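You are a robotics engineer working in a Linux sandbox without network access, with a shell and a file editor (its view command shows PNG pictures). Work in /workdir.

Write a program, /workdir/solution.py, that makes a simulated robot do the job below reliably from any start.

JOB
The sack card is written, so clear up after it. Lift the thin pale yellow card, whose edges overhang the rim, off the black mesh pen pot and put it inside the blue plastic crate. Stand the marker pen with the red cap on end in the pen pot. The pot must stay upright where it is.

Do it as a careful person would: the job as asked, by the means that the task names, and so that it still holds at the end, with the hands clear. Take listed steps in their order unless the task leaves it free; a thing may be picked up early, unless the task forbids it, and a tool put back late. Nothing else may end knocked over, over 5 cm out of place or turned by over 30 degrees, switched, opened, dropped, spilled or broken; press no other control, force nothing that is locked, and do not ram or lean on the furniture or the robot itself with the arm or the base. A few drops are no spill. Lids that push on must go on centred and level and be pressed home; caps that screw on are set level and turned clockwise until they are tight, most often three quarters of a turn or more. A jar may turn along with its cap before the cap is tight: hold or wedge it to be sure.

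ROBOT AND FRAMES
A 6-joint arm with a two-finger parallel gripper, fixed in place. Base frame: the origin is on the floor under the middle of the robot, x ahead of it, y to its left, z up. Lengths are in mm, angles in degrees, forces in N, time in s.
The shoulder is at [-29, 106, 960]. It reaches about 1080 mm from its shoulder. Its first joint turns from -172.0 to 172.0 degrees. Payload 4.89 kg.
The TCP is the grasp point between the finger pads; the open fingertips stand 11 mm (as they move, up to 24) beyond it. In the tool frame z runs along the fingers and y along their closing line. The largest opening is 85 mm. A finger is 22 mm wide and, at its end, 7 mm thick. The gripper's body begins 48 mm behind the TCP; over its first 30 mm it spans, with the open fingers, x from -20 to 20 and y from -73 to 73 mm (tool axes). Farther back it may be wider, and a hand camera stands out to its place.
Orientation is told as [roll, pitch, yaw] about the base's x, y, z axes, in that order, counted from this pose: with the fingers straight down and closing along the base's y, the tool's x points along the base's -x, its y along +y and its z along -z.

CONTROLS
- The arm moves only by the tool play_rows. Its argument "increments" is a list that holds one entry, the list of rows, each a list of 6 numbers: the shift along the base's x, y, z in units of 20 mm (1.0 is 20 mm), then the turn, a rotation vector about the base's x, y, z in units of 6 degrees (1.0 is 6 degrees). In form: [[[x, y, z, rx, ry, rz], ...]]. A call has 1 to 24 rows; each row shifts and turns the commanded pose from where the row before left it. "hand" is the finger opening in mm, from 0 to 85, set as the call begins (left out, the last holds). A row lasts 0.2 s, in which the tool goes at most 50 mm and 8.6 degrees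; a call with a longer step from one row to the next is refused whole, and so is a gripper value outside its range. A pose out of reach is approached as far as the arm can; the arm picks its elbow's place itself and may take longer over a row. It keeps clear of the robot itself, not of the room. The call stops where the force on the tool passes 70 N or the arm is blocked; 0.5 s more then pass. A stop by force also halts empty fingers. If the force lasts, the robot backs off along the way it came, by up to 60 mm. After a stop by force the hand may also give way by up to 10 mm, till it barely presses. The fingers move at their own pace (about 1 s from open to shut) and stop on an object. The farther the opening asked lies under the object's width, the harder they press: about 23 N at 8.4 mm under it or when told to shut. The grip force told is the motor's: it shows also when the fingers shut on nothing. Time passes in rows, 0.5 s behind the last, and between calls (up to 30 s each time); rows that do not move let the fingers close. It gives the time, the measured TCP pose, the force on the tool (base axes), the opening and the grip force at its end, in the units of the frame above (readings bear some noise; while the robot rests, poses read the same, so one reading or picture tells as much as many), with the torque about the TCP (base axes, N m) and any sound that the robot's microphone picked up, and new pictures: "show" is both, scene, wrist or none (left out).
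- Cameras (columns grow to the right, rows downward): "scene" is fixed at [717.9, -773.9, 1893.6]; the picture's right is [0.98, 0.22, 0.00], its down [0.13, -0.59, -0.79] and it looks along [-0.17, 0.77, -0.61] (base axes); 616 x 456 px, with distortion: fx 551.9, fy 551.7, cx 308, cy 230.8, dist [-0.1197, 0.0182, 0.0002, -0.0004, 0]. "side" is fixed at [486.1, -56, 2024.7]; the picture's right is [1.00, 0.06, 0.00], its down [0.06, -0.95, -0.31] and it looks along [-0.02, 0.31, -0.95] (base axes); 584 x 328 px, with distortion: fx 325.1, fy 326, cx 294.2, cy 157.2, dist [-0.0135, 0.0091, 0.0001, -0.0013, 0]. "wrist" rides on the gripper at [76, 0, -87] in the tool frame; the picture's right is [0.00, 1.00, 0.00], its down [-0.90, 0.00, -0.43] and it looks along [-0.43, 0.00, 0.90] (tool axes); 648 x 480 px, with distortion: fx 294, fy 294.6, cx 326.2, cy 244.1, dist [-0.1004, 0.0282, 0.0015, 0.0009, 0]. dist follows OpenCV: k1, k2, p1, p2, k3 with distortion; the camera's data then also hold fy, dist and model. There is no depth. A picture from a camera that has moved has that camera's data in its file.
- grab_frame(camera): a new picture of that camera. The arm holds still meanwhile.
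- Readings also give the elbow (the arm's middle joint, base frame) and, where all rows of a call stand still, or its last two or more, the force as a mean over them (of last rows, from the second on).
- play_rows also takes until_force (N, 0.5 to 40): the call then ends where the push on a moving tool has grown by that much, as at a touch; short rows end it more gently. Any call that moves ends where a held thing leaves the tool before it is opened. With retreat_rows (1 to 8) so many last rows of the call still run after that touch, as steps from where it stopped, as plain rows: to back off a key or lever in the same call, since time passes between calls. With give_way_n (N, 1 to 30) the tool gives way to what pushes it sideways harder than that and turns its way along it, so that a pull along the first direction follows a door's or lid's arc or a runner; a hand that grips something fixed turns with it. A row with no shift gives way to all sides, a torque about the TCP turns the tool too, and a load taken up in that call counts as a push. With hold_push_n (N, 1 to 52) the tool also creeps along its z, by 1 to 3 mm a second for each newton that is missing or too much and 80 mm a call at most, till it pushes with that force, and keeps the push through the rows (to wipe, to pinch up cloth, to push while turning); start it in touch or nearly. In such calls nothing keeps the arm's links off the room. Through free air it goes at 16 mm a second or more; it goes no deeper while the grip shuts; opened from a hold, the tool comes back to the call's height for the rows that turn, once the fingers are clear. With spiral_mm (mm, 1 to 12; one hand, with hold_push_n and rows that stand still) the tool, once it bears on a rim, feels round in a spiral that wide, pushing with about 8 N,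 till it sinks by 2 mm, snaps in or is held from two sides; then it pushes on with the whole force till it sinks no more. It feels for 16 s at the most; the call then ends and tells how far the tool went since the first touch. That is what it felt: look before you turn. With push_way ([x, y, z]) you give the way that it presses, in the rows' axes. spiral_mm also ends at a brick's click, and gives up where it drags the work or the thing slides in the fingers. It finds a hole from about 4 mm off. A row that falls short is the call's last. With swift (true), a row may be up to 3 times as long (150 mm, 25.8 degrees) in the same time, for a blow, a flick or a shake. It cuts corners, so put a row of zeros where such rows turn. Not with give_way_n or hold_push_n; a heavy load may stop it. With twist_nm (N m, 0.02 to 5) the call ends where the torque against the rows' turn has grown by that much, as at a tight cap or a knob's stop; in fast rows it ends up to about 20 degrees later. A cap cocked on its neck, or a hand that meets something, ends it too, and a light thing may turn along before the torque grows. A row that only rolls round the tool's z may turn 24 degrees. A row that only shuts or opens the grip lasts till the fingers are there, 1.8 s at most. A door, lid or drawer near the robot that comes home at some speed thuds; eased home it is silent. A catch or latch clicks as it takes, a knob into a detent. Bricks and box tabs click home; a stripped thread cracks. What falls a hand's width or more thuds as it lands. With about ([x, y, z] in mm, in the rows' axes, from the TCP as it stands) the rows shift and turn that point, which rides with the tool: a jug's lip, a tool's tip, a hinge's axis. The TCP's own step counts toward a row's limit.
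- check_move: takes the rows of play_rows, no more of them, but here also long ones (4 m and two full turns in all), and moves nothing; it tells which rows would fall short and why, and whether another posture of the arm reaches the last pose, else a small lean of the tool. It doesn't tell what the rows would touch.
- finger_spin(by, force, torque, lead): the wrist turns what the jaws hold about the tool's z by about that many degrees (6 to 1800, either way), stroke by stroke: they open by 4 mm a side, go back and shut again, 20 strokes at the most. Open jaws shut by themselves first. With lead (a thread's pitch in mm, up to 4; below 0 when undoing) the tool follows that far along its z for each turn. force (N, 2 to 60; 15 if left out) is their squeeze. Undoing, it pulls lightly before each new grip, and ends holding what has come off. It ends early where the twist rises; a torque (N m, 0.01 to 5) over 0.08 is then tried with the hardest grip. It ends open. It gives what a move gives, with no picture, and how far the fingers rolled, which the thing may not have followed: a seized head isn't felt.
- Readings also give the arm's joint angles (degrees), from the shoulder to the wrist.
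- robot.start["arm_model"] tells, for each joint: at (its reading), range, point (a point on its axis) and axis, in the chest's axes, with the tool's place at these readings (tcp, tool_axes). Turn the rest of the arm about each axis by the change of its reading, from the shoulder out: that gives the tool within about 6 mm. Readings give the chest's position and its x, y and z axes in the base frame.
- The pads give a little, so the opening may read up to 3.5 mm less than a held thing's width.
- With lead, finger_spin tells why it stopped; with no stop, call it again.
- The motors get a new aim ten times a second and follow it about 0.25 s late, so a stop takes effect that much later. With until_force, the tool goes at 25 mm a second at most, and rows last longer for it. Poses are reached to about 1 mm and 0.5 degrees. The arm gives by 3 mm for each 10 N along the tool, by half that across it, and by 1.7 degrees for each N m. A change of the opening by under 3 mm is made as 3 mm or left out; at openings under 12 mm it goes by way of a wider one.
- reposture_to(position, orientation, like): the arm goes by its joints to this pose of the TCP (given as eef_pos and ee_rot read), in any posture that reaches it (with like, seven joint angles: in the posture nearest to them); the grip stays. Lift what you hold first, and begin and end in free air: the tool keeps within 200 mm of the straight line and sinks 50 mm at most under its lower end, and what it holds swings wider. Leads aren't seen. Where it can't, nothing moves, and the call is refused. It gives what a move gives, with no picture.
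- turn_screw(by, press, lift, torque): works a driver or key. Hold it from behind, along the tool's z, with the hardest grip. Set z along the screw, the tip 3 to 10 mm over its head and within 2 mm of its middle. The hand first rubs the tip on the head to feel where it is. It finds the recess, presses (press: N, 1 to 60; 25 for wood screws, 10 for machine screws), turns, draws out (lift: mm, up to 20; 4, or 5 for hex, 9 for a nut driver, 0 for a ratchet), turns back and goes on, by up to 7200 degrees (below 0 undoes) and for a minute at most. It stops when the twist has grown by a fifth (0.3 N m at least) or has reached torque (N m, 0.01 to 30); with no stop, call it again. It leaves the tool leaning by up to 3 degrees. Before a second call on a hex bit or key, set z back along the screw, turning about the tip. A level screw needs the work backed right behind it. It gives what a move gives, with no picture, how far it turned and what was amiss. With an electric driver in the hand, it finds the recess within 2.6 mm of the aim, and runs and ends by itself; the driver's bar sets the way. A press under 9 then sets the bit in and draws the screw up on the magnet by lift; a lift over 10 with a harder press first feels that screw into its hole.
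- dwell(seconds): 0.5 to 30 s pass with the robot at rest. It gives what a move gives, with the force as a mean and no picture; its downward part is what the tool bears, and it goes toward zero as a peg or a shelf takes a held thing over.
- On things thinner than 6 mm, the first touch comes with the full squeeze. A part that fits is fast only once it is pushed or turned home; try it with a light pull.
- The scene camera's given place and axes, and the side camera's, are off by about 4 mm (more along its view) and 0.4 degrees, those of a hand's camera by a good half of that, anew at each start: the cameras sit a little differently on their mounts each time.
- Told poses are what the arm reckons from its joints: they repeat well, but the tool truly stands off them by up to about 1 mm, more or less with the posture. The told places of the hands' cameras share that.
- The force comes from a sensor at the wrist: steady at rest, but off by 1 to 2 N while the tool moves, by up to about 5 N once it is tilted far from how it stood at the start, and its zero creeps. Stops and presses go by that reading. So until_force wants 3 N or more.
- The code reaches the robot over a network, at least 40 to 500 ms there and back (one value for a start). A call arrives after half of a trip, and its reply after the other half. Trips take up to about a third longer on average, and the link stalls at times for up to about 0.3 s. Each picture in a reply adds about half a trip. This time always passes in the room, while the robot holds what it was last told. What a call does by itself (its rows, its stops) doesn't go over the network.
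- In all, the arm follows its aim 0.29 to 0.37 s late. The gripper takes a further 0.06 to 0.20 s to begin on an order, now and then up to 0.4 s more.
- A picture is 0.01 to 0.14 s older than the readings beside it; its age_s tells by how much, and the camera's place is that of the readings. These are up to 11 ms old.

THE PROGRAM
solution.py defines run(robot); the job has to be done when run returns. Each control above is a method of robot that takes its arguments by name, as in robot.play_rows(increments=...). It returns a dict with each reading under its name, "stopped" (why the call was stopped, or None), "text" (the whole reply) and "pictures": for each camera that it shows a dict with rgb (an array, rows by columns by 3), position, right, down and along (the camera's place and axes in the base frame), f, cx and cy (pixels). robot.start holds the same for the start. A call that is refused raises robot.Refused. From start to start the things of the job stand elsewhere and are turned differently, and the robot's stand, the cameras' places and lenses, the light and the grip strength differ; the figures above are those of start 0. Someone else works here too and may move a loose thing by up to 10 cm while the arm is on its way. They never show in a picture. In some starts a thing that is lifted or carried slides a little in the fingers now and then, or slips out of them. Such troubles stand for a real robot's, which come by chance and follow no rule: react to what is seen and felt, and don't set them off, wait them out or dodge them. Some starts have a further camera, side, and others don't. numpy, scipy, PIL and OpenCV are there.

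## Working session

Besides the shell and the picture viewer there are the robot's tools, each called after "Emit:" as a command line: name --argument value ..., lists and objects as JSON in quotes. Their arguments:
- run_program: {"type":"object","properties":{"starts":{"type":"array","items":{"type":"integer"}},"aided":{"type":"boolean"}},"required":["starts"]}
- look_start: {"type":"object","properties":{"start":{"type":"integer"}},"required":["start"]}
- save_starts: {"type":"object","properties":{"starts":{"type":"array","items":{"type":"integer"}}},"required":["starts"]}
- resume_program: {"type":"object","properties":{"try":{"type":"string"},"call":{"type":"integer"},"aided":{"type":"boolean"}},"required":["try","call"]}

Start 0 reads:
clock: 0.0
eef_pos: [227.3, 314.6, 1275.6]
ee_rot: [0.1, 0.0, -0.2]
ft_force: [0.0, 0.0, 0.0]
ft_torque: [0.0, 0.0, 0.0]
gripper_width: 85.3
gripper_force: 0.0
joint angles: [39.8, -17.9, 0.0, 84.9, 67.1, 89.9, 40.0]
elbow: [-45.1, -79.0, 1364.1]
chest position: [-0.0, -0.1, 960.0]
chest axes: [[1.0, 0.0, 0.0], [0.0, 1.0, 0.0], [0.0, 0.0, 1.0]]
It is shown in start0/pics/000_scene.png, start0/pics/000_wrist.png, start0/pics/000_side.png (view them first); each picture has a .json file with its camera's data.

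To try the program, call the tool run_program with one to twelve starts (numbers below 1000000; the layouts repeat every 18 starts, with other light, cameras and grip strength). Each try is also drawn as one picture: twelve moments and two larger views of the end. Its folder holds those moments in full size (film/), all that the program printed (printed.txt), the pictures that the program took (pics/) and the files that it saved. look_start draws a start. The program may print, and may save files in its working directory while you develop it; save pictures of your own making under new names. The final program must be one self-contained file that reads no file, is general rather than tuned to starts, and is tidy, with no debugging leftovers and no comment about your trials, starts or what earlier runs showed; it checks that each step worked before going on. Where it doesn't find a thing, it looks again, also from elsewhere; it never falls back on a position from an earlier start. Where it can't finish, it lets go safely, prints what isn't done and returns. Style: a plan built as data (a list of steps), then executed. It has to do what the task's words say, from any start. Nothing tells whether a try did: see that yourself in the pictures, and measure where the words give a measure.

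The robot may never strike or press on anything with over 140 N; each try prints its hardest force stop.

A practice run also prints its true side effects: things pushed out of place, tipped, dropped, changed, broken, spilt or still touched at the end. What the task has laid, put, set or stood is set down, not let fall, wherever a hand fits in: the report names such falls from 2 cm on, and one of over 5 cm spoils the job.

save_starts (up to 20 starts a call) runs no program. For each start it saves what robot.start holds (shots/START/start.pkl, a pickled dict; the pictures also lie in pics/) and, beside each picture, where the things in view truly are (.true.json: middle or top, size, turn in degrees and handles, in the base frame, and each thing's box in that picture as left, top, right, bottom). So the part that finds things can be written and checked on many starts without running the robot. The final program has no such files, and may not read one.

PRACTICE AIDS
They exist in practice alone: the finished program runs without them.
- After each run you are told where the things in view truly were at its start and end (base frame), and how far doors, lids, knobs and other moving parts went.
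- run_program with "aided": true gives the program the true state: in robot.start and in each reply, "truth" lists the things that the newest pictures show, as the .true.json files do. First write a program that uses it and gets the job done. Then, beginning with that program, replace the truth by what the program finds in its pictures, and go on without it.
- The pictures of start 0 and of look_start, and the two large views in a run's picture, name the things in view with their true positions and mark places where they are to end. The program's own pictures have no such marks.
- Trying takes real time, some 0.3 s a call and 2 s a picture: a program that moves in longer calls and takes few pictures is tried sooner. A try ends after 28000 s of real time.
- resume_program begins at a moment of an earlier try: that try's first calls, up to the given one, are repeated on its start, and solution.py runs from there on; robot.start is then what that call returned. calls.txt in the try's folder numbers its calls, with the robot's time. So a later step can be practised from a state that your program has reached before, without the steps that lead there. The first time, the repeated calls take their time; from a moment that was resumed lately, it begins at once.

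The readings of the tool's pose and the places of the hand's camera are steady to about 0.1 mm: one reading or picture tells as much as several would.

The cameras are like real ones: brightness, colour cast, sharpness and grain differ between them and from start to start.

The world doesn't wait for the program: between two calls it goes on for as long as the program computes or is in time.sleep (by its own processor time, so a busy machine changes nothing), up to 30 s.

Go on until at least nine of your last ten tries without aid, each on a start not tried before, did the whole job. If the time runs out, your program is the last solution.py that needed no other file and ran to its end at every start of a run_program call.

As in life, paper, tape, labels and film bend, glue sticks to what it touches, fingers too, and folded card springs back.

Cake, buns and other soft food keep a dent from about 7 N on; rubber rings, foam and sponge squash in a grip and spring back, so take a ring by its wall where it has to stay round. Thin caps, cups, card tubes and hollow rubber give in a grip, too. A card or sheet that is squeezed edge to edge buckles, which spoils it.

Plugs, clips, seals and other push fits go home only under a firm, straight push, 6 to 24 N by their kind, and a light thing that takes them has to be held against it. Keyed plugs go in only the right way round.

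```bash
cd /workdir; ls -laR . | head -50; cat start0/pics/*.json; nproc; free -g; python3 -c "import cv2, numpy, scipy; print(cv2.__version__, numpy.__version__, scipy.__version__)"; python3 --version
```

```text
.:
total 16
drwxr-xr-x  4 agent agent 4096 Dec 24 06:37 .
drwxr-xr-x 22 root  root  4096 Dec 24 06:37 ..
drwxr-xr-x  2 agent agent 4096 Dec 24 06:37 pics
drwxr-xr-x  3 agent agent 4096 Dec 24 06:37 start0

./pics:
total 8
drwxr-xr-x 2 agent agent 4096 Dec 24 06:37 .
drwxr-xr-x 4 agent agent 4096 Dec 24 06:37 ..

./start0:
total 12
drwxr-xr-x 3 agent agent 4096 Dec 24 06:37 .
drwxr-xr-x 4 agent agent 4096 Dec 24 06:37 ..
drwxr-xr-x 2 agent agent 4096 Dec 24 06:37 pics

./start0/pics:
total 944
drwxr-xr-x 2 agent agent   4096 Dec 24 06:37 .
drwxr-xr-x 3 agent agent   4096 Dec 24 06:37 ..
-rw-r--r-- 1 agent agent    275 Jan  1  1970 000_scene.json
-rw-r--r-- 1 agent agent 364040 Jan  1  1970 000_scene.png
-rw-r--r-- 1 agent agent    274 Jan  1  1970 000_side.json
-rw-r--r-- 1 agent agent 241042 Jan  1  1970 000_side.png
-rw-r--r-- 1 agent agent    268 Jan  1  1970 000_wrist.json
-rw-r--r-- 1 agent agent 338526 Jan  1  1970 000_wrist.png
{"position": [717.9, -773.9, 1893.6], "right": [0.9756, 0.2196, 0.0], "down": [0.1336, -0.5933, -0.7938], "along": [-0.1743, 0.7744, -0.6081], "f": 551.9, "cx": 308.0, "cy": 230.8, "fy": 551.7, "dist": [-0.1197, 0.0182, 0.0002, -0.0004, 0], "model": "radial", "age_s": 0.044}{"position": [486.1, -56.0, 2024.7], "right": [0.9981, 0.0614, 0.0], "down": [0.0584, -0.9498, -0.3074], "along": [-0.0189, 0.3068, -0.9516], "f": 325.1, "cx": 294.2, "cy": 157.2, "fy": 326.0, "dist": [-0.0135, 0.0091, 0.0001, -0.0013, 0], "model": "radial", "age_s": 0.052}{"position": [151.2, 315.3, 1362.4], "right": [0.0035, 1.0, 0.0017], "down": [0.9023, -0.0038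, 0.431], "along": [0.431, 0.0001, -0.9023], "f": 294.0, "cx": 326.2, "cy": 244.1, "fy": 294.6, "dist": [-0.1004, 0.0282, 0.0015, 0.0009, 0], "model": "radial", "age_s": 0.02}2
               total        used        free      shared  buff/cache   available
Mem:               3           0           3           0           0           3
Swap:              0           0           0
4.12.0 2.3.5 1.16.1
Python 3.13.15
```

View /workdir/start0/pics/000_scene.png

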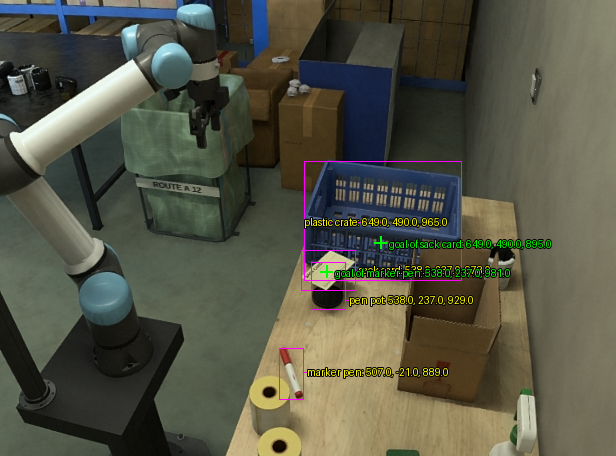

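View /workdir/start0/pics/000_wrist.png

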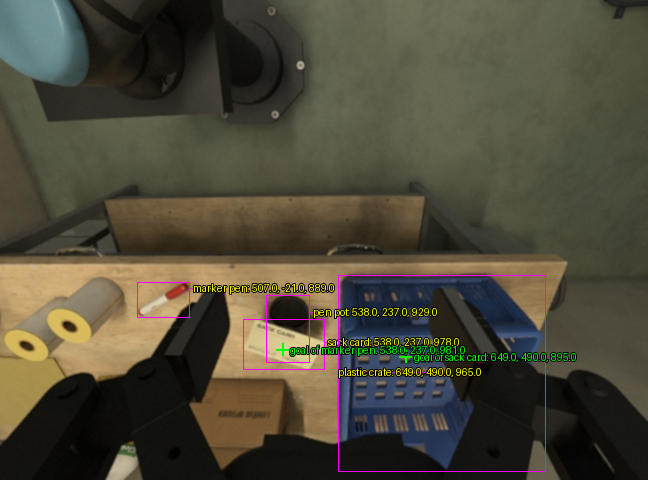

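View /workdir/start0/pics/000_side.png

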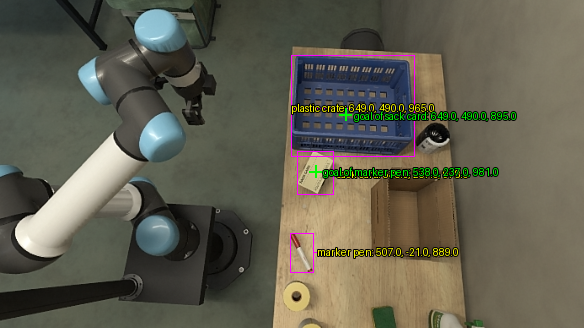

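Emit:
save_starts --starts '[0,1,2,3,4,5,6,7,8,9,10,11,12,13,14,15,16,17]'

```text
shots/0: start.pkl, pics/000_scene.true.json, pics/000_wrist.true.json, pics/000_side.true.json
shots/1: start.pkl, pics/000_scene.true.json, pics/000_wrist.true.json, pics/000_side.true.json
shots/2: start.pkl, pics/000_scene.true.json, pics/000_wrist.true.json, pics/000_side.true.json
shots/3: start.pkl, pics/000_scene.true.json, pics/000_wrist.true.json, pics/000_side.true.json
shots/4: start.pkl, pics/000_scene.true.json, pics/000_wrist.true.json, pics/000_side.true.json
shots/5: start.pkl, pics/000_scene.true.json, pics/000_wrist.true.json, pics/000_side.true.json
shots/6: start.pkl, pics/000_scene.true.json, pics/000_wrist.true.json, pics/000_side.true.json
shots/7: start.pkl, pics/000_scene.true.json, pics/000_wrist.true.json, pics/000_side.true.json
shots/8: start.pkl, pics/000_scene.true.json, pics/000_wrist.true.json, pics/000_side.true.json
shots/9: start.pkl, pics/000_scene.true.json, pics/000_wrist.true.json, pics/000_side.true.json
shots/10: start.pkl, pics/000_scene.true.json, pics/000_wrist.true.json, pics/000_side.true.json
shots/11: start.pkl, pics/000_scene.true.json, pics/000_wrist.true.json, pics/000_side.true.json
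shots/12: start.pkl, pics/000_scene.true.json, pics/000_wrist.true.json, pics/000_side.true.json
shots/13: start.pkl, pics/000_scene.true.json, pics/000_wrist.true.json, pics/000_side.true.json
shots/14: start.pkl, pics/000_scene.true.json, pics/000_wrist.true.json, pics/000_side.true.json
shots/15: start.pkl, pics/000_scene.true.json, pics/000_wrist.true.json, pics/000_side.true.json
shots/16: start.pkl, pics/000_scene.true.json, pics/000_wrist.true.json, pics/000_side.true.json
shots/17: start.pkl, pics/000_scene.true.json, pics/000_wrist.true.json, pics/000_side.true.json
```

```bash
cd /workdir; ls -R shots/0; cat shots/0/pics/000_scene.true.json; echo; python3 -c "
import pickle
d=pickle.load(open('shots/0/start.pkl','rb'))
for k,v in d.items():
    if k=='pictures':
        for c,p in v.items():
            print(c,{a:(b if a!='rgb' else b.shape) for a,b in p.items()})
    else: print(k,':',v)
"
```

```text
shots/0:
pics
start.pkl

shots/0/pics:
000_scene.json
000_scene.png
000_scene.true.json
000_side.json
000_side.png
000_side.true.json
000_wrist.json
000_wrist.png
000_wrist.true.json
{"time_s": 0.0, "things": [{"name": "sack card", "centre": [538.0, 237.0, 978.0], "size": [127.0, 76.0, 0.0], "yaw": 67.0, "tilt": 0, "foot_top_z": [978.0, 978.0], "box": [301, 250, 355, 290]}, {"name": "plastic crate", "centre": [649.0, 490.0, 965.0], "size": [400.0, 300.0, 170.0], "yaw": -180.0, "tilt": 0, "foot_top_z": [880.0, 1050.0], "handles": [[844.0, 490.0, 1035.0], [454.0, 490.0, 1035.0]], "box": [304, 161, 461, 280]}, {"name": "marker pen", "centre": [507.0, -21.0, 889.0], "size": [135.0, 20.0, 18.0], "yaw": 121.0, "tilt": 0, "foot_top_z": [880.0, 898.0], "box": [279, 348, 303, 399]}, {"name": "pen pot", "centre": [538.0, 237.0, 929.0], "size": [80.0, 80.0, 98.0], "yaw":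 67.0, "tilt": 0, "foot_top_z": [880.0, 978.0], "box": [311, 262, 345, 309]}]}
stopped : None
text : clock: 0.0
eef_pos: [227.3, 314.6, 1275.6]
ee_rot: [0.1, 0.0, -0.2]
ft_force: [0.0, 0.0, 0.0]
ft_torque: [0.0, 0.0, 0.0]
gripper_width: 85.3
gripper_force: 0.0
joint angles: [39.8, -17.9, 0.0, 84.9, 67.1, 89.9, 40.0]
elbow: [-45.1, -79.0, 1364.1]
chest position: [-0.0, -0.1, 960.0]
chest axes: [[1.0, 0.0, 0.0], [0.0, 1.0, 0.0], [0.0, 0.0, 1.0]]
clock : 0.0
eef_pos : [227.3, 314.6, 1275.6]
ee_rot : [0.1, 0.0, -0.2]
ft_force : [0.0, 0.0, 0.0]
ft_torque : [0.0, 0.0, 0.0]
gripper_width : 85.3
gripper_force : 0.0
joint angles : [39.8, -17.9, 0.0, 84.9, 67.1, 89.9, 40.0]
elbow : [-45.1, -79.0, 1364.1]
chest position : [-0.0, -0.1, 960.0]
chest axes : [[1.0, 0.0, 0.0], [0.0, 1.0, 0.0], [0.0, 0.0, 1.0]]
scene {'position': array([ 717.9, -773.9, 1893.6]), 'right': array([0.9756, 0.2196, 0.    ]), 'down': array([ 0.1336, -0.5933, -0.7938]), 'along': array([-0.1743,  0.7744, -0.6081]), 'f': 551.9, 'cx': 308.0, 'cy': 230.8, 'fy': 551.7, 'dist': array([-0.1197,  0.0182,  0.0002, -0.0004,  0.    ]), 'model': 'radial', 'age_s': 0.044, 'rgb': (456, 616, 3)}
wrist {'position': array([ 151.2,  315.3, 1362.4]), 'right': array([0.0035, 1.    , 0.0017]), 'down': array([ 0.9023, -0.0038,  0.431 ]), 'along': array([ 4.310e-01,  1.000e-04, -9.023e-01]), 'f': 294.0, 'cx': 326.2, 'cy': 244.1, 'fy': 294.6, 'dist': array([-0.1004,  0.0282,  0.0015,  0.0009,  0.    ]), 'model': 'radial', 'age_s': 0.02, 'rgb': (480, 648, 3)}
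side {'position': array([ 486.1,  -56. , 2024.7]), 'right': array([0.9981, 0.0614, 0.    ]), 'down': array([ 0.0584, -0.9498, -0.3074]), 'along': array([-0.0189,  0.3068, -0.9516]), 'f': 325.1, 'cx': 294.2, 'cy': 157.2, 'fy': 326.0, 'dist': array([-0.0135,  0.0091,  0.0001, -0.0013,  0.    ]), 'model': 'radial', 'age_s': 0.052, 'rgb': (328, 584, 3)}
arm_model : {'at': [39.85, -17.95, 0.0, 84.93, 67.06, 89.95, 40.01], 'range': [[-170.0, 170.0], [-95.0, 112.0], [0.0, 0.0], [2.0, 164.0], [-66.0, 273.0], [-170.0, 170.0], [-175.0, 175.0]], 'point': [[60.0, 0.0, 0.0], [-28.4, 105.9, 0.0], [-28.4, 105.9, 0.0], [-45.0, -78.6, 404.3], [232.0, 152.6, 557.6], [150.6, 250.1, 557.6], [227.4, 314.4, 457.7]], 'axis': [[0.0, 0.0, 1.0], [-0.6408, 0.7677, 0.0], [0.0, 0.0, 0.0], [-0.6408, 0.7677, 0.0], [0.6408, -0.7677, 0.0], [-0.7677, -0.6408, -0.0013], [0.0004, 0.0015, -1.0]], 'slides': [False, False, False, False, False, False, False], 'tcp': [227.4, 314.6, 315.7], 'tool_axes': [[-1.0, 0.0028, -0.0004], [0.0028, 1.0, 0.0015], [0.0004, 0.0015, -1.0]]}
```

```bash
cd /workdir; python3 -c "
import pickle,json,numpy as np
from PIL import Image
for s in range(18):
    d=pickle.load(open(f'shots/{s}/start.pkl','rb'))
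    print(s,d['eef_pos'],d['ee_rot'],d['joint angles'],d['chest position'],d['arm_model']['point'][0], list(d['pictures']), [p['rgb'].shape for p in d['pictures'].values()], d['pictures']['scene']['position'])
    T={}
    for c in d['pictures']:
        for t in json.load(open(f'shots/{s}/pics/000_{c}.true.json'))['things']: T[t['name']]=t
    for n,t in sorted(T.items()): print('    ',n,t['centre'],t['size'],t['yaw'],t['tilt'],t['foot_top_z'])
for c in ['scene','wrist','side']:
  for k in range(2):
    ims=[]
    for s in range(k*9,k*9+9):
        d=pickle.load(open(f'shots/{s}/start.pkl','rb'))
        ims.append(Image.fromarray(d['pictures'][c]['rgb']))
    W=max(i.width for i in ims);H=max(i.height for i in ims)
    M=Image.new('RGB',(W*3,H*3))
    for i,im in enumerate(ims): M.paste(im,((i%3)*W,(i//3)*H))
    M.save(f'/tmp/m_{c}{k}.png')
"
```

```text
0 [227.3, 314.6, 1275.6] [0.1, 0.0, -0.2] [39.8, -17.9, 0.0, 84.9, 67.1, 89.9, 40.0] [-0.0, -0.1, 960.0] [60.0, 0.0, 0.0] ['scene', 'wrist', 'side'] [(456, 616, 3), (480, 648, 3), (328, 584, 3)] [ 717.9 -773.9 1893.6]
     marker pen [507.0, -21.0, 889.0] [135.0, 20.0, 18.0] 121.0 0 [880.0, 898.0]
     pen pot [538.0, 237.0, 929.0] [80.0, 80.0, 98.0] 67.0 0 [880.0, 978.0]
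     plastic crate [649.0, 490.0, 965.0] [400.0, 300.0, 170.0] -180.0 0 [880.0, 1050.0]
     sack card [538.0, 237.0, 978.0] [127.0, 76.0, 0.0] 67.0 0 [978.0, 978.0]
1 [386.2, 39.8, 1306.8] [0.0, 0.0, -0.1] [-17.1, -19.8, 0.0, 81.0, 61.2, 90.0, -17.0] [0.1, 0.1, 959.9] [60.0, 0.0, 0.0] ['scene', 'wrist', 'side'] [(456, 616, 3), (480, 648, 3), (328, 584, 3)] [ 400.5  989.1 1785.9]Traceback (most recent call last):
  File "<string>", line 10, in <module>
    for n,t in sorted(T.items()): print('    ',n,t['centre'],t['size'],t['yaw'],t['tilt'],t['foot_top_z'])
                                                             ~^^^^^^^^
KeyError: 'size'
```

```bash
cd /workdir; cat shots/1/pics/*.true.json; python3 -c "
import pickle,json,numpy as np
from PIL import Image
for s in range(18):
    d=pickle.load(open(f'shots/{s}/start.pkl','rb'))
    print(s,d['eef_pos'],d['ee_rot'],d['joint angles'],d['chest position'],d['arm_model']['point'][0], list(d['pictures']), [p['rgb'].shape for p in d['pictures'].values()], d['pictures']['scene']['position'])
    T={}
    for c in d['pictures']:
        for t in json.load(open(f'shots/{s}/pics/000_{c}.true.json'))['things']: 
            if 'size' in t or t['name'] not in T: T[t['name']]=t
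    for n,t in sorted(T.items()): print('    ',n,*[t.get(k) for k in ['centre','size','yaw','tilt','foot_top_z']])
for c in ['scene','wrist','side']:
  for k in range(2):
    ims=[]
    for s in range(k*9,k*9+9):
        d=pickle.load(open(f'shots/{s}/start.pkl','rb'))
        ims.append(Image.fromarray(d['pictures'][c]['rgb']))
    W=max(i.width for i in ims);H=max(i.height for i in ims)
    M=Image.new('RGB',(W*3,H*3))
    for i,im in enumerate(ims): M.paste(im,((i%3)*W,(i//3)*H))
    M.save(f'/tmp/m_{c}{k}.png')
"
```

```text
{"time_s": 0.0, "things": [{"name": "sack card", "centre": [584.0, -16.0, 978.0], "size": [127.0, 76.0, 0.0], "yaw": -100.0, "tilt": 0, "foot_top_z": [978.0, 978.0], "box": [343, 173, 391, 210]}, {"name": "plastic crate", "centre": [654.0, 544.0, 965.0], "size": [400.0, 300.0, 170.0], "yaw": 3.0, "tilt": 0, "foot_top_z": [880.0, 1050.0], "handles": [[459.0, 534.0, 1035.0], [849.0, 554.0, 1035.0]], "box": [103, 258, 379, 473]}, {"name": "marker pen", "centre": [493.0, 160.0, 889.0], "size": [135.0, 20.0, 18.0], "yaw": -92.0, "tilt": 0, "foot_top_z": [880.0, 898.0], "box": [371, 251, 394, 296]}, {"name": "pen pot", "centre": [584.0, -16.0, 929.0], "size": [80.0, 80.0, 98.0], "yaw": -100.0, "tilt": 0, "foot_top_z": [880.0, 978.0], "box": [349, 184, 384, 230]}, {"name": "cardboard box front flap", "centre": [742.0, 50.0, 1087.0], "handles": [[738.0, 50.0, 1122.0]], "moves": "turns", "axis": [0.0, -1.0, 0.0], "pivot": [746.0, 50.0, 1047.0], "now": 6.0, "shut_open": [-90.0, 60.0], "box": [281, 119, 319, 197]}]}{"time_s": 0.0, "things": [{"name": "sack card", "centre": [584.0, -16.0, 978.0], "size": [127.0, 76.0, 0.0], "yaw": -100.0, "tilt": 0, "foot_top_z": [978.0, 978.0], "box": [139, 213, 194, 248]}, {"name": "plastic crate", "centre": [654.0, 544.0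, 965.0], "size": [400.0, 300.0, 170.0], "yaw": 3.0, "tilt": 0, "foot_top_z": [880.0, 1050.0], "handles": [[459.0, 534.0, 1035.0], [849.0, 554.0, 1035.0]], "box": [317, 110, 503, 310]}, {"name": "marker pen", "centre": [493.0, 160.0, 889.0], "size": [135.0, 20.0, 18.0], "yaw": -92.0, "tilt": 0, "foot_top_z": [880.0, 898.0], "box": [211, 183, 263, 199]}, {"name": "pen pot", "centre": [584.0, -16.0, 929.0], "size": [80.0, 80.0, 98.0], "yaw": -100.0, "tilt": 0, "foot_top_z": [880.0, 978.0], "box": [160, 214, 190, 255]}, {"name": "cardboard box front flap", "centre": [742.0, 50.0, 1087.0], "handles": [[738.0, 50.0, 1122.0]], "moves": "turns", "axis": [0.0, -1.0, 0.0], "pivot": [746.0, 50.0, 1047.0], "now": 6.0, "shut_open": [-90.0, 60.0], "box": [133, 267, 249, 303]}]}{"time_s": 0.0, "things": [{"name": "sack card", "centre": [584.0, -16.0, 978.0], "size": [127.0, 76.0, 0.0], "yaw": -100.0, "tilt": 0, "foot_top_z": [978.0, 978.0], "box": [252, 259, 333, 308]}, {"name": "plastic crate", "centre": [654.0, 544.0, 965.0], "size": [400.0, 300.0, 170.0], "yaw": 3.0, "tilt": 0, "foot_top_z": [880.0, 1050.0], "handles": [[459.0, 534.0, 1035.0], [849.0, 554.0, 1035.0]], "box": [481, 193, 661, 418]}, {"name": "marker pen", "centre": [493.0, 160.0, 889.0], "size": [135.0, 20.0, 18.0], "yaw": -92.0, "tilt": 0, "foot_top_z": [880.0, 898.0], "box": [353, 209, 428, 223]}, {"name": "pen pot", "centre": [584.0, -16.0, 929.0], "size": [80.0, 80.0, 98.0], "yaw": -100.0, "tilt": 0, "foot_top_z": [880.0, 978.0], "box": [274, 239, 317, 305]}, {"name": "cardboard box front flap", "centre": [742.0, 50.0, 1087.0], "handles": [[738.0, 50.0, 1122.0]], "moves": "turns", "axis": [0.0, -1.0, 0.0], "pivot": [746.0, 50.0, 1047.0], "now": 6.0, "shut_open": [-90.0, 60.0], "box": [257, 384, 406, 426]}]}0 [227.3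, 314.6, 1275.6] [0.1, 0.0, -0.2] [39.8, -17.9, 0.0, 84.9, 67.1, 89.9, 40.0] [-0.0, -0.1, 960.0] [60.0, 0.0, 0.0] ['scene', 'wrist', 'side'] [(456, 616, 3), (480, 648, 3), (328, 584, 3)] [ 717.9 -773.9 1893.6]
     marker pen [507.0, -21.0, 889.0] [135.0, 20.0, 18.0] 121.0 0 [880.0, 898.0]
     pen pot [538.0, 237.0, 929.0] [80.0, 80.0, 98.0] 67.0 0 [880.0, 978.0]
     plastic crate [649.0, 490.0, 965.0] [400.0, 300.0, 170.0] -180.0 0 [880.0, 1050.0]
     sack card [538.0, 237.0, 978.0] [127.0, 76.0, 0.0] 67.0 0 [978.0, 978.0]
1 [386.2, 39.8, 1306.8] [0.0, 0.0, -0.1] [-17.1, -19.8, 0.0, 81.0, 61.2, 90.0, -17.0] [0.1, 0.1, 959.9] [60.0, 0.0, 0.0] ['scene', 'wrist', 'side'] [(456, 616, 3), (480, 648, 3), (328, 584, 3)] [ 400.5  989.1 1785.9]
     cardboard box front flap [742.0, 50.0, 1087.0] None None None None
     marker pen [493.0, 160.0, 889.0] [135.0, 20.0, 18.0] -92.0 0 [880.0, 898.0]
     pen pot [584.0, -16.0, 929.0] [80.0, 80.0, 98.0] -100.0 0 [880.0, 978.0]
     plastic crate [654.0, 544.0, 965.0] [400.0, 300.0, 170.0] 3.0 0 [880.0, 1050.0]
     sack card [584.0, -16.0, 978.0] [127.0, 76.0, 0.0] -100.0 0 [978.0, 978.0]
2 [330.2, 339.5, 1240.6] [-0.1, -0.1, 0.3] [33.6, -8.9, 0.0, 83.7, 74.8, 90.1, 33.3] [-0.1, 0.2, 960.0] [60.0, 0.0, 0.0] ['scene', 'wrist', 'side'] [(456, 616, 3), (480, 648, 3), (328, 584, 3)] [ 555.3 -349.9 1653.7]
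     marker pen [609.0, 191.0, 889.0] [135.0, 20.0, 18.0] 22.0 0 [880.0, 898.0]
     pen pot [498.0, 329.0, 929.0] [80.0, 80.0, 98.0] -172.0 0 [880.0, 978.0]
     plastic crate [692.0, 702.0, 965.0] [400.0, 300.0, 170.0] -180.0 0 [880.0, 1050.0]
     sack card [498.0, 329.0, 978.0] [127.0, 76.0, 0.0] -172.0 0 [978.0, 978.0]
3 [133.8, 364.5, 1282.6] [0.1, 0.0, 0.0] [57.4, -15.5, 0.0, 82.2, 66.8, 89.9, 57.3] [-0.2, -0.0, 960.0] [60.0, 0.0, 0.0] ['scene', 'wrist', 'side'] [(456, 616, 3), (480, 648, 3), (328, 584, 3)] [ 466.7 1191.4 1801.7]
     marker pen [688.0, 5.0, 889.0] [135.0, 20.0, 18.0] 81.0 0 [880.0, 898.0]
     pen pot [600.0, 234.0, 929.0] [80.0, 80.0, 98.0] -87.0 0 [880.0, 978.0]
     plastic crate [609.0, 653.0, 965.0] [400.0, 300.0, 170.0] -162.0 0 [880.0, 1050.0]
     sack card [600.0, 234.0, 978.0] [127.0, 76.0, 0.0] -87.0 0 [978.0, 978.0]
4 [151.0, 357.6, 1274.9] [0.0, 0.0, 0.0] [54.4, -16.2, 0.0, 83.9, 67.7, 90.0, 54.4] [0.1, 0.0, 960.0] [60.0, 0.0, 0.0] ['scene', 'wrist', 'side'] [(456, 616, 3), (480, 648, 3), (328, 584, 3)] [ 780.3 1168.3 1823.5]
     marker pen [549.0, 133.0, 889.0] [135.0, 20.0, 18.0] -160.0 0 [880.0, 898.0]
     pen pot [538.0, 285.0, 929.0] [80.0, 80.0, 98.0] 154.0 0 [880.0, 978.0]
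     plastic crate [701.0, 636.0, 965.0] [400.0, 300.0, 170.0] 156.0 0 [880.0, 1050.0]
     sack card [538.0, 285.0, 978.0] [127.0, 76.0, 0.0] 154.0 0 [978.0, 978.0]
5 [382.5, 280.9, 1241.2] [0.1, -0.2, 0.0] [22.8, -9.9, 0.0, 84.4, 74.8, 89.9, 22.8] [-0.1, -0.1, 960.0] [60.0, 0.0, 0.0] ['scene', 'wrist', 'side'] [(456, 616, 3), (480, 648, 3), (328, 584, 3)] [ -19.3 1212.2 1954.1]
     cardboard box front flap [692.0, 150.0, 1087.0] None None None None
     cardboard box left flap [778.0, 267.0, 1083.0] None None None None
     marker pen [511.0, 218.0, 889.0] [135.0, 20.0, 18.0] -86.0 0 [880.0, 898.0]
     pen pot [626.0, 191.0, 929.0] [80.0, 80.0, 98.0] -119.0 0 [880.0, 978.0]
     plastic crate [529.0, 566.0, 965.0] [400.0, 300.0, 170.0] 71.0 0 [880.0, 1050.0]
     sack card [626.0, 191.0, 978.0] [127.0, 76.0, 0.0] -119.0 0 [978.0, 978.0]
6 [25.6, 473.6, 1241.1] [0.0, 0.0, 0.0] [77.8, -3.2, 0.0, 78.6, 75.4, 90.0, 77.8] [0.1, -0.1, 960.0] [60.0, 0.0, 0.0] ['scene', 'wrist', 'side'] [(456, 616, 3), (480, 648, 3), (328, 584, 3)] [ 727.4 -318.  1683.4]
     marker pen [512.0, 263.0, 889.0] [135.0, 20.0, 18.0] 173.0 0 [880.0, 898.0]
     pen pot [440.0, 453.0, 929.0] [80.0, 80.0, 98.0] 107.0 0 [880.0, 978.0]
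     plastic crate [626.0, 696.0, 965.0] [400.0, 300.0, 170.0] -180.0 0 [880.0, 1050.0]
     sack card [440.0, 453.0, 978.0] [127.0, 76.0, 0.0] 107.0 0 [978.0, 978.0]
7 [371.1, 281.6, 1286.3] [0.1, 0.0, -0.1] [23.5, -8.8, 0.0, 76.6, 67.8, 89.9, 23.6] [-0.2, -0.2, 959.9] [60.0, 0.0, 0.0] ['scene', 'wrist', 'side'] [(456, 616, 3), (480, 648, 3), (328, 584, 3)] [ 894.2 -375.6 1618. ]
     marker pen [469.0, 114.0, 889.0] [135.0, 20.0, 18.0] 98.0 0 [880.0, 898.0]
     pen pot [500.0, 317.0, 929.0] [80.0, 80.0, 98.0] 45.0 0 [880.0, 978.0]
     plastic crate [711.0, 617.0, 965.0] [400.0, 300.0, 170.0] 92.0 0 [880.0, 1050.0]
     sack card [500.0, 317.0, 978.0] [127.0, 76.0, 0.0] 45.0 0 [978.0, 978.0]
8 [441.0, 7.9, 1275.5] [0.0, 0.0, 0.0] [-19.4, -14.6, 0.0, 82.7, 68.1, 90.0, -19.4] [0.1, 0.0, 960.0] [60.0, 0.0, 0.0] ['scene', 'wrist', 'side'] [(456, 616, 3), (480, 648, 3), (328, 584, 3)] [-340.8  716.2 2055.7]
     cardboard box front flap [692.0, 150.0, 1087.0] None None None None
     cardboard box right flap [778.0, 34.0, 1083.0] None None None None
     label roll [548.0, -239.0, 932.0] [80.0, 80.0, 104.0] 0.0 0 [880.0, 984.0]
     marker pen [509.0, 154.0, 889.0] [135.0, 20.0, 18.0] 19.0 0 [880.0, 898.0]
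     pen pot [527.0, 288.0, 929.0] [80.0, 80.0, 98.0] -102.0 0 [880.0, 978.0]
     plastic crate [597.0, 640.0, 965.0] [400.0, 300.0, 170.0] 132.0 0 [880.0, 1050.0]
     sack card [527.0, 288.0, 978.0] [127.0, 76.0, 0.0] -102.0 0 [978.0, 978.0]
9 [244.9, 300.7, 1284.0] [0.0, 0.0, -0.1] [36.1, -17.9, 0.0, 83.6, 65.7, 90.0, 36.1] [0.1, -0.1, 959.9] [60.0, 0.0, 0.0] ['scene', 'wrist', 'side'] [(456, 616, 3), (480, 648, 3), (328, 584, 3)] [ 641.1 -494.4 1747.5]
     marker pen [687.0, -67.0, 889.0] [135.0, 20.0, 18.0] 74.0 0 [880.0, 898.0]
     pen pot [551.0, 160.0, 929.0] [80.0, 80.0, 98.0] 57.0 0 [880.0, 978.0]
     plastic crate [685.0, 573.0, 965.0] [400.0, 300.0, 170.0] 4.0 0 [880.0, 1050.0]
     sack card [551.0, 160.0, 978.0] [127.0, 76.0, 0.0] 57.0 0 [978.0, 978.0]
10 [171.7, 347.8, 1294.7] [0.0, 0.1, 0.0] [50.7, -15.6, 0.0, 80.3, 64.6, 90.0, 50.7] [-0.1, -0.2, 959.8] [60.0, 0.0, 0.0] ['scene', 'wrist', 'side'] [(456, 616, 3), (480, 648, 3), (328, 584, 3)] [ 840.7 -237.4 1866.9]
     marker pen [601.0, -27.0, 889.0] [135.0, 20.0, 18.0] -149.0 0 [880.0, 898.0]
     pen pot [572.0, 202.0, 929.0] [80.0, 80.0, 98.0] -95.0 0 [880.0, 978.0]
     plastic crate [565.0, 545.0, 965.0] [400.0, 300.0, 170.0] -108.0 0 [880.0, 1050.0]
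     sack card [572.0, 202.0, 978.0] [127.0, 76.0, 0.0] -95.0 0 [978.0, 978.0]
11 [354.2, 158.9, 1320.8] [0.0, -0.1, 0.0] [4.7, -18.1, 0.0, 77.7, 59.6, 90.0, 4.7] [0.1, 0.1, 960.1] [60.0, 0.0, 0.0] ['scene', 'wrist', 'side'] [(456, 616, 3), (480, 648, 3), (328, 584, 3)] [ 556.  1455.4 2073.5]
     marker pen [458.0, 61.0, 889.0] [135.0, 20.0, 18.0] 84.0 0 [880.0, 898.0]
     pen pot [614.0, 29.0, 929.0] [80.0, 80.0, 98.0] 106.0 0 [880.0, 978.0]
     plastic crate [808.0, 664.0, 965.0] [400.0, 300.0, 170.0] -12.0 0 [880.0, 1050.0]
     sack card [614.0, 29.0, 978.0] [127.0, 76.0, 0.0] 106.0 0 [978.0, 978.0]
12 [382.8, 62.9, 1309.6] [0.0, 0.0, 0.0] [-13.0, -19.5, 0.0, 80.3, 60.8, 90.0, -13.0] [-0.0, 0.1, 960.0] [60.0, 0.0, 0.0] ['scene', 'wrist', 'side'] [(456, 616, 3), (480, 648, 3), (328, 584, 3)] [ 222. 1052. 1849.]
     cardboard box front flap [742.0, 150.0, 1087.0] None None None None
     marker pen [644.0, 27.0, 889.0] [135.0, 20.0, 18.0] 174.0 0 [880.0, 898.0]
     pen pot [534.0, 244.0, 929.0] [80.0, 80.0, 98.0] 169.0 0 [880.0, 978.0]
     plastic crate [648.0, 696.0, 965.0] [400.0, 300.0, 170.0] -158.0 0 [880.0, 1050.0]
     sack card [534.0, 244.0, 978.0] [127.0, 76.0, 0.0] 169.0 0 [978.0, 978.0]
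13 [237.7, 306.4, 1279.5] [0.0, 0.0, 0.0] [37.7, -18.0, 0.0, 84.3, 66.3, 90.0, 37.6] [0.1, -0.0, 960.0] [60.0, 0.0, 0.0] ['scene', 'wrist', 'side'] [(456, 616, 3), (480, 648, 3), (328, 584, 3)] [ 296.1 1290.8 1607.4]
     marker pen [507.0, 275.0, 889.0] [135.0, 20.0, 18.0] -6.0 0 [880.0, 898.0]
     pen pot [618.0, 133.0, 929.0] [80.0, 80.0, 98.0] 91.0 0 [880.0, 978.0]
     plastic crate [610.0, 652.0, 965.0] [400.0, 300.0, 170.0] 117.0 0 [880.0, 1050.0]
     sack card [618.0, 133.0, 978.0] [127.0, 76.0, 0.0] 91.0 0 [978.0, 978.0]
14 [383.9, 56.5, 1333.3] [0.0, -0.1, 0.0] [-14.2, -17.9, 0.0, 75.3, 57.5, 90.0, -14.2] [0.2, 0.1, 959.9] [60.0, 0.0, 0.0] ['scene', 'wrist', 'side'] [(456, 616, 3), (480, 648, 3), (328, 584, 3)] [ 924.6 -302.8 1699.1]
     marker pen [612.0, 179.0, 889.0] [135.0, 20.0, 18.0] -54.0 0 [880.0, 898.0]
     pen pot [549.0, 372.0, 929.0] [80.0, 80.0, 98.0] 178.0 0 [880.0, 978.0]
     plastic crate [774.0, 669.0, 965.0] [400.0, 300.0, 170.0] -6.0 0 [880.0, 1050.0]
     sack card [549.0, 372.0, 978.0] [127.0, 76.0, 0.0] 178.0 0 [978.0, 978.0]
15 [377.2, 90.7, 1335.4] [0.0, 0.0, -0.1] [-8.1, -17.6, 0.0, 74.8, 57.3, 90.0, -8.0] [-0.1, -0.0, 959.9] [60.0, 0.0, 0.0] ['scene', 'wrist', 'side'] [(456, 616, 3), (480, 648, 3), (328, 584, 3)] [ 567.  1140.4 1713.9]
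     cardboard box front flap [692.0, 150.0, 1087.0] None None None None
     marker pen [596.0, 62.0, 889.0] [135.0, 20.0, 18.0] -116.0 0 [880.0, 898.0]
     pen pot [484.0, 142.0, 929.0] [80.0, 80.0, 98.0] 66.0 0 [880.0, 978.0]
     plastic crate [567.0, 551.0, 965.0] [400.0, 300.0, 170.0] -121.0 0 [880.0, 1050.0]
     sack card [484.0, 142.0, 978.0] [127.0, 76.0, 0.0] 66.0 0 [978.0, 978.0]
16 [320.2, 218.4, 1294.8] [0.0, -0.2, -0.2] [16.8, -19.2, 0.0, 82.7, 63.7, 90.0, 17.0] [-0.1, -0.1, 960.1] [60.0, 0.0, 0.0] ['scene', 'wrist', 'side'] [(456, 616, 3), (480, 648, 3), (328, 584, 3)] [ 827.9 -212.2 1763.2]
     cardboard box front flap [692.0, 150.0, 1087.0] None None None None
     marker pen [567.0, 144.0, 889.0] [135.0, 20.0, 18.0] 82.0 0 [880.0, 898.0]
     pen pot [525.0, 303.0, 929.0] [80.0, 80.0, 98.0] 21.0 0 [880.0, 978.0]
     plastic crate [654.0, 594.0, 965.0] [400.0, 300.0, 170.0] 86.0 0 [880.0, 1050.0]
     sack card [525.0, 303.0, 978.0] [127.0, 76.0, 0.0] 21.0 0 [978.0, 978.0]
17 [381.8, 70.7, 1290.2] [0.0, -0.1, 0.0] [-11.6, -20.7, 0.0, 84.3, 63.6, 90.0, -11.6] [0.1, 0.2, 960.1] [60.0, 0.0, 0.0] ['scene', 'wrist', 'side'] [(456, 616, 3), (480, 648, 3), (328, 584, 3)] [ 706.9 -531.7 2129.3]
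     cardboard box front flap [742.0, 50.0, 1087.0] None None None None
     marker pen [476.0, -71.0, 889.0] [135.0, 20.0, 18.0] 24.0 0 [880.0, 898.0]
     pen pot [626.0, -64.0, 929.0] [80.0, 80.0, 98.0] 26.0 0 [880.0, 978.0]
     plastic crate [589.0, 521.0, 965.0] [400.0, 300.0, 170.0] 80.0 0 [880.0, 1050.0]
     sack card [626.0, -64.0, 978.0] [127.0, 76.0, 0.0] 26.0 0 [978.0, 978.0]
```

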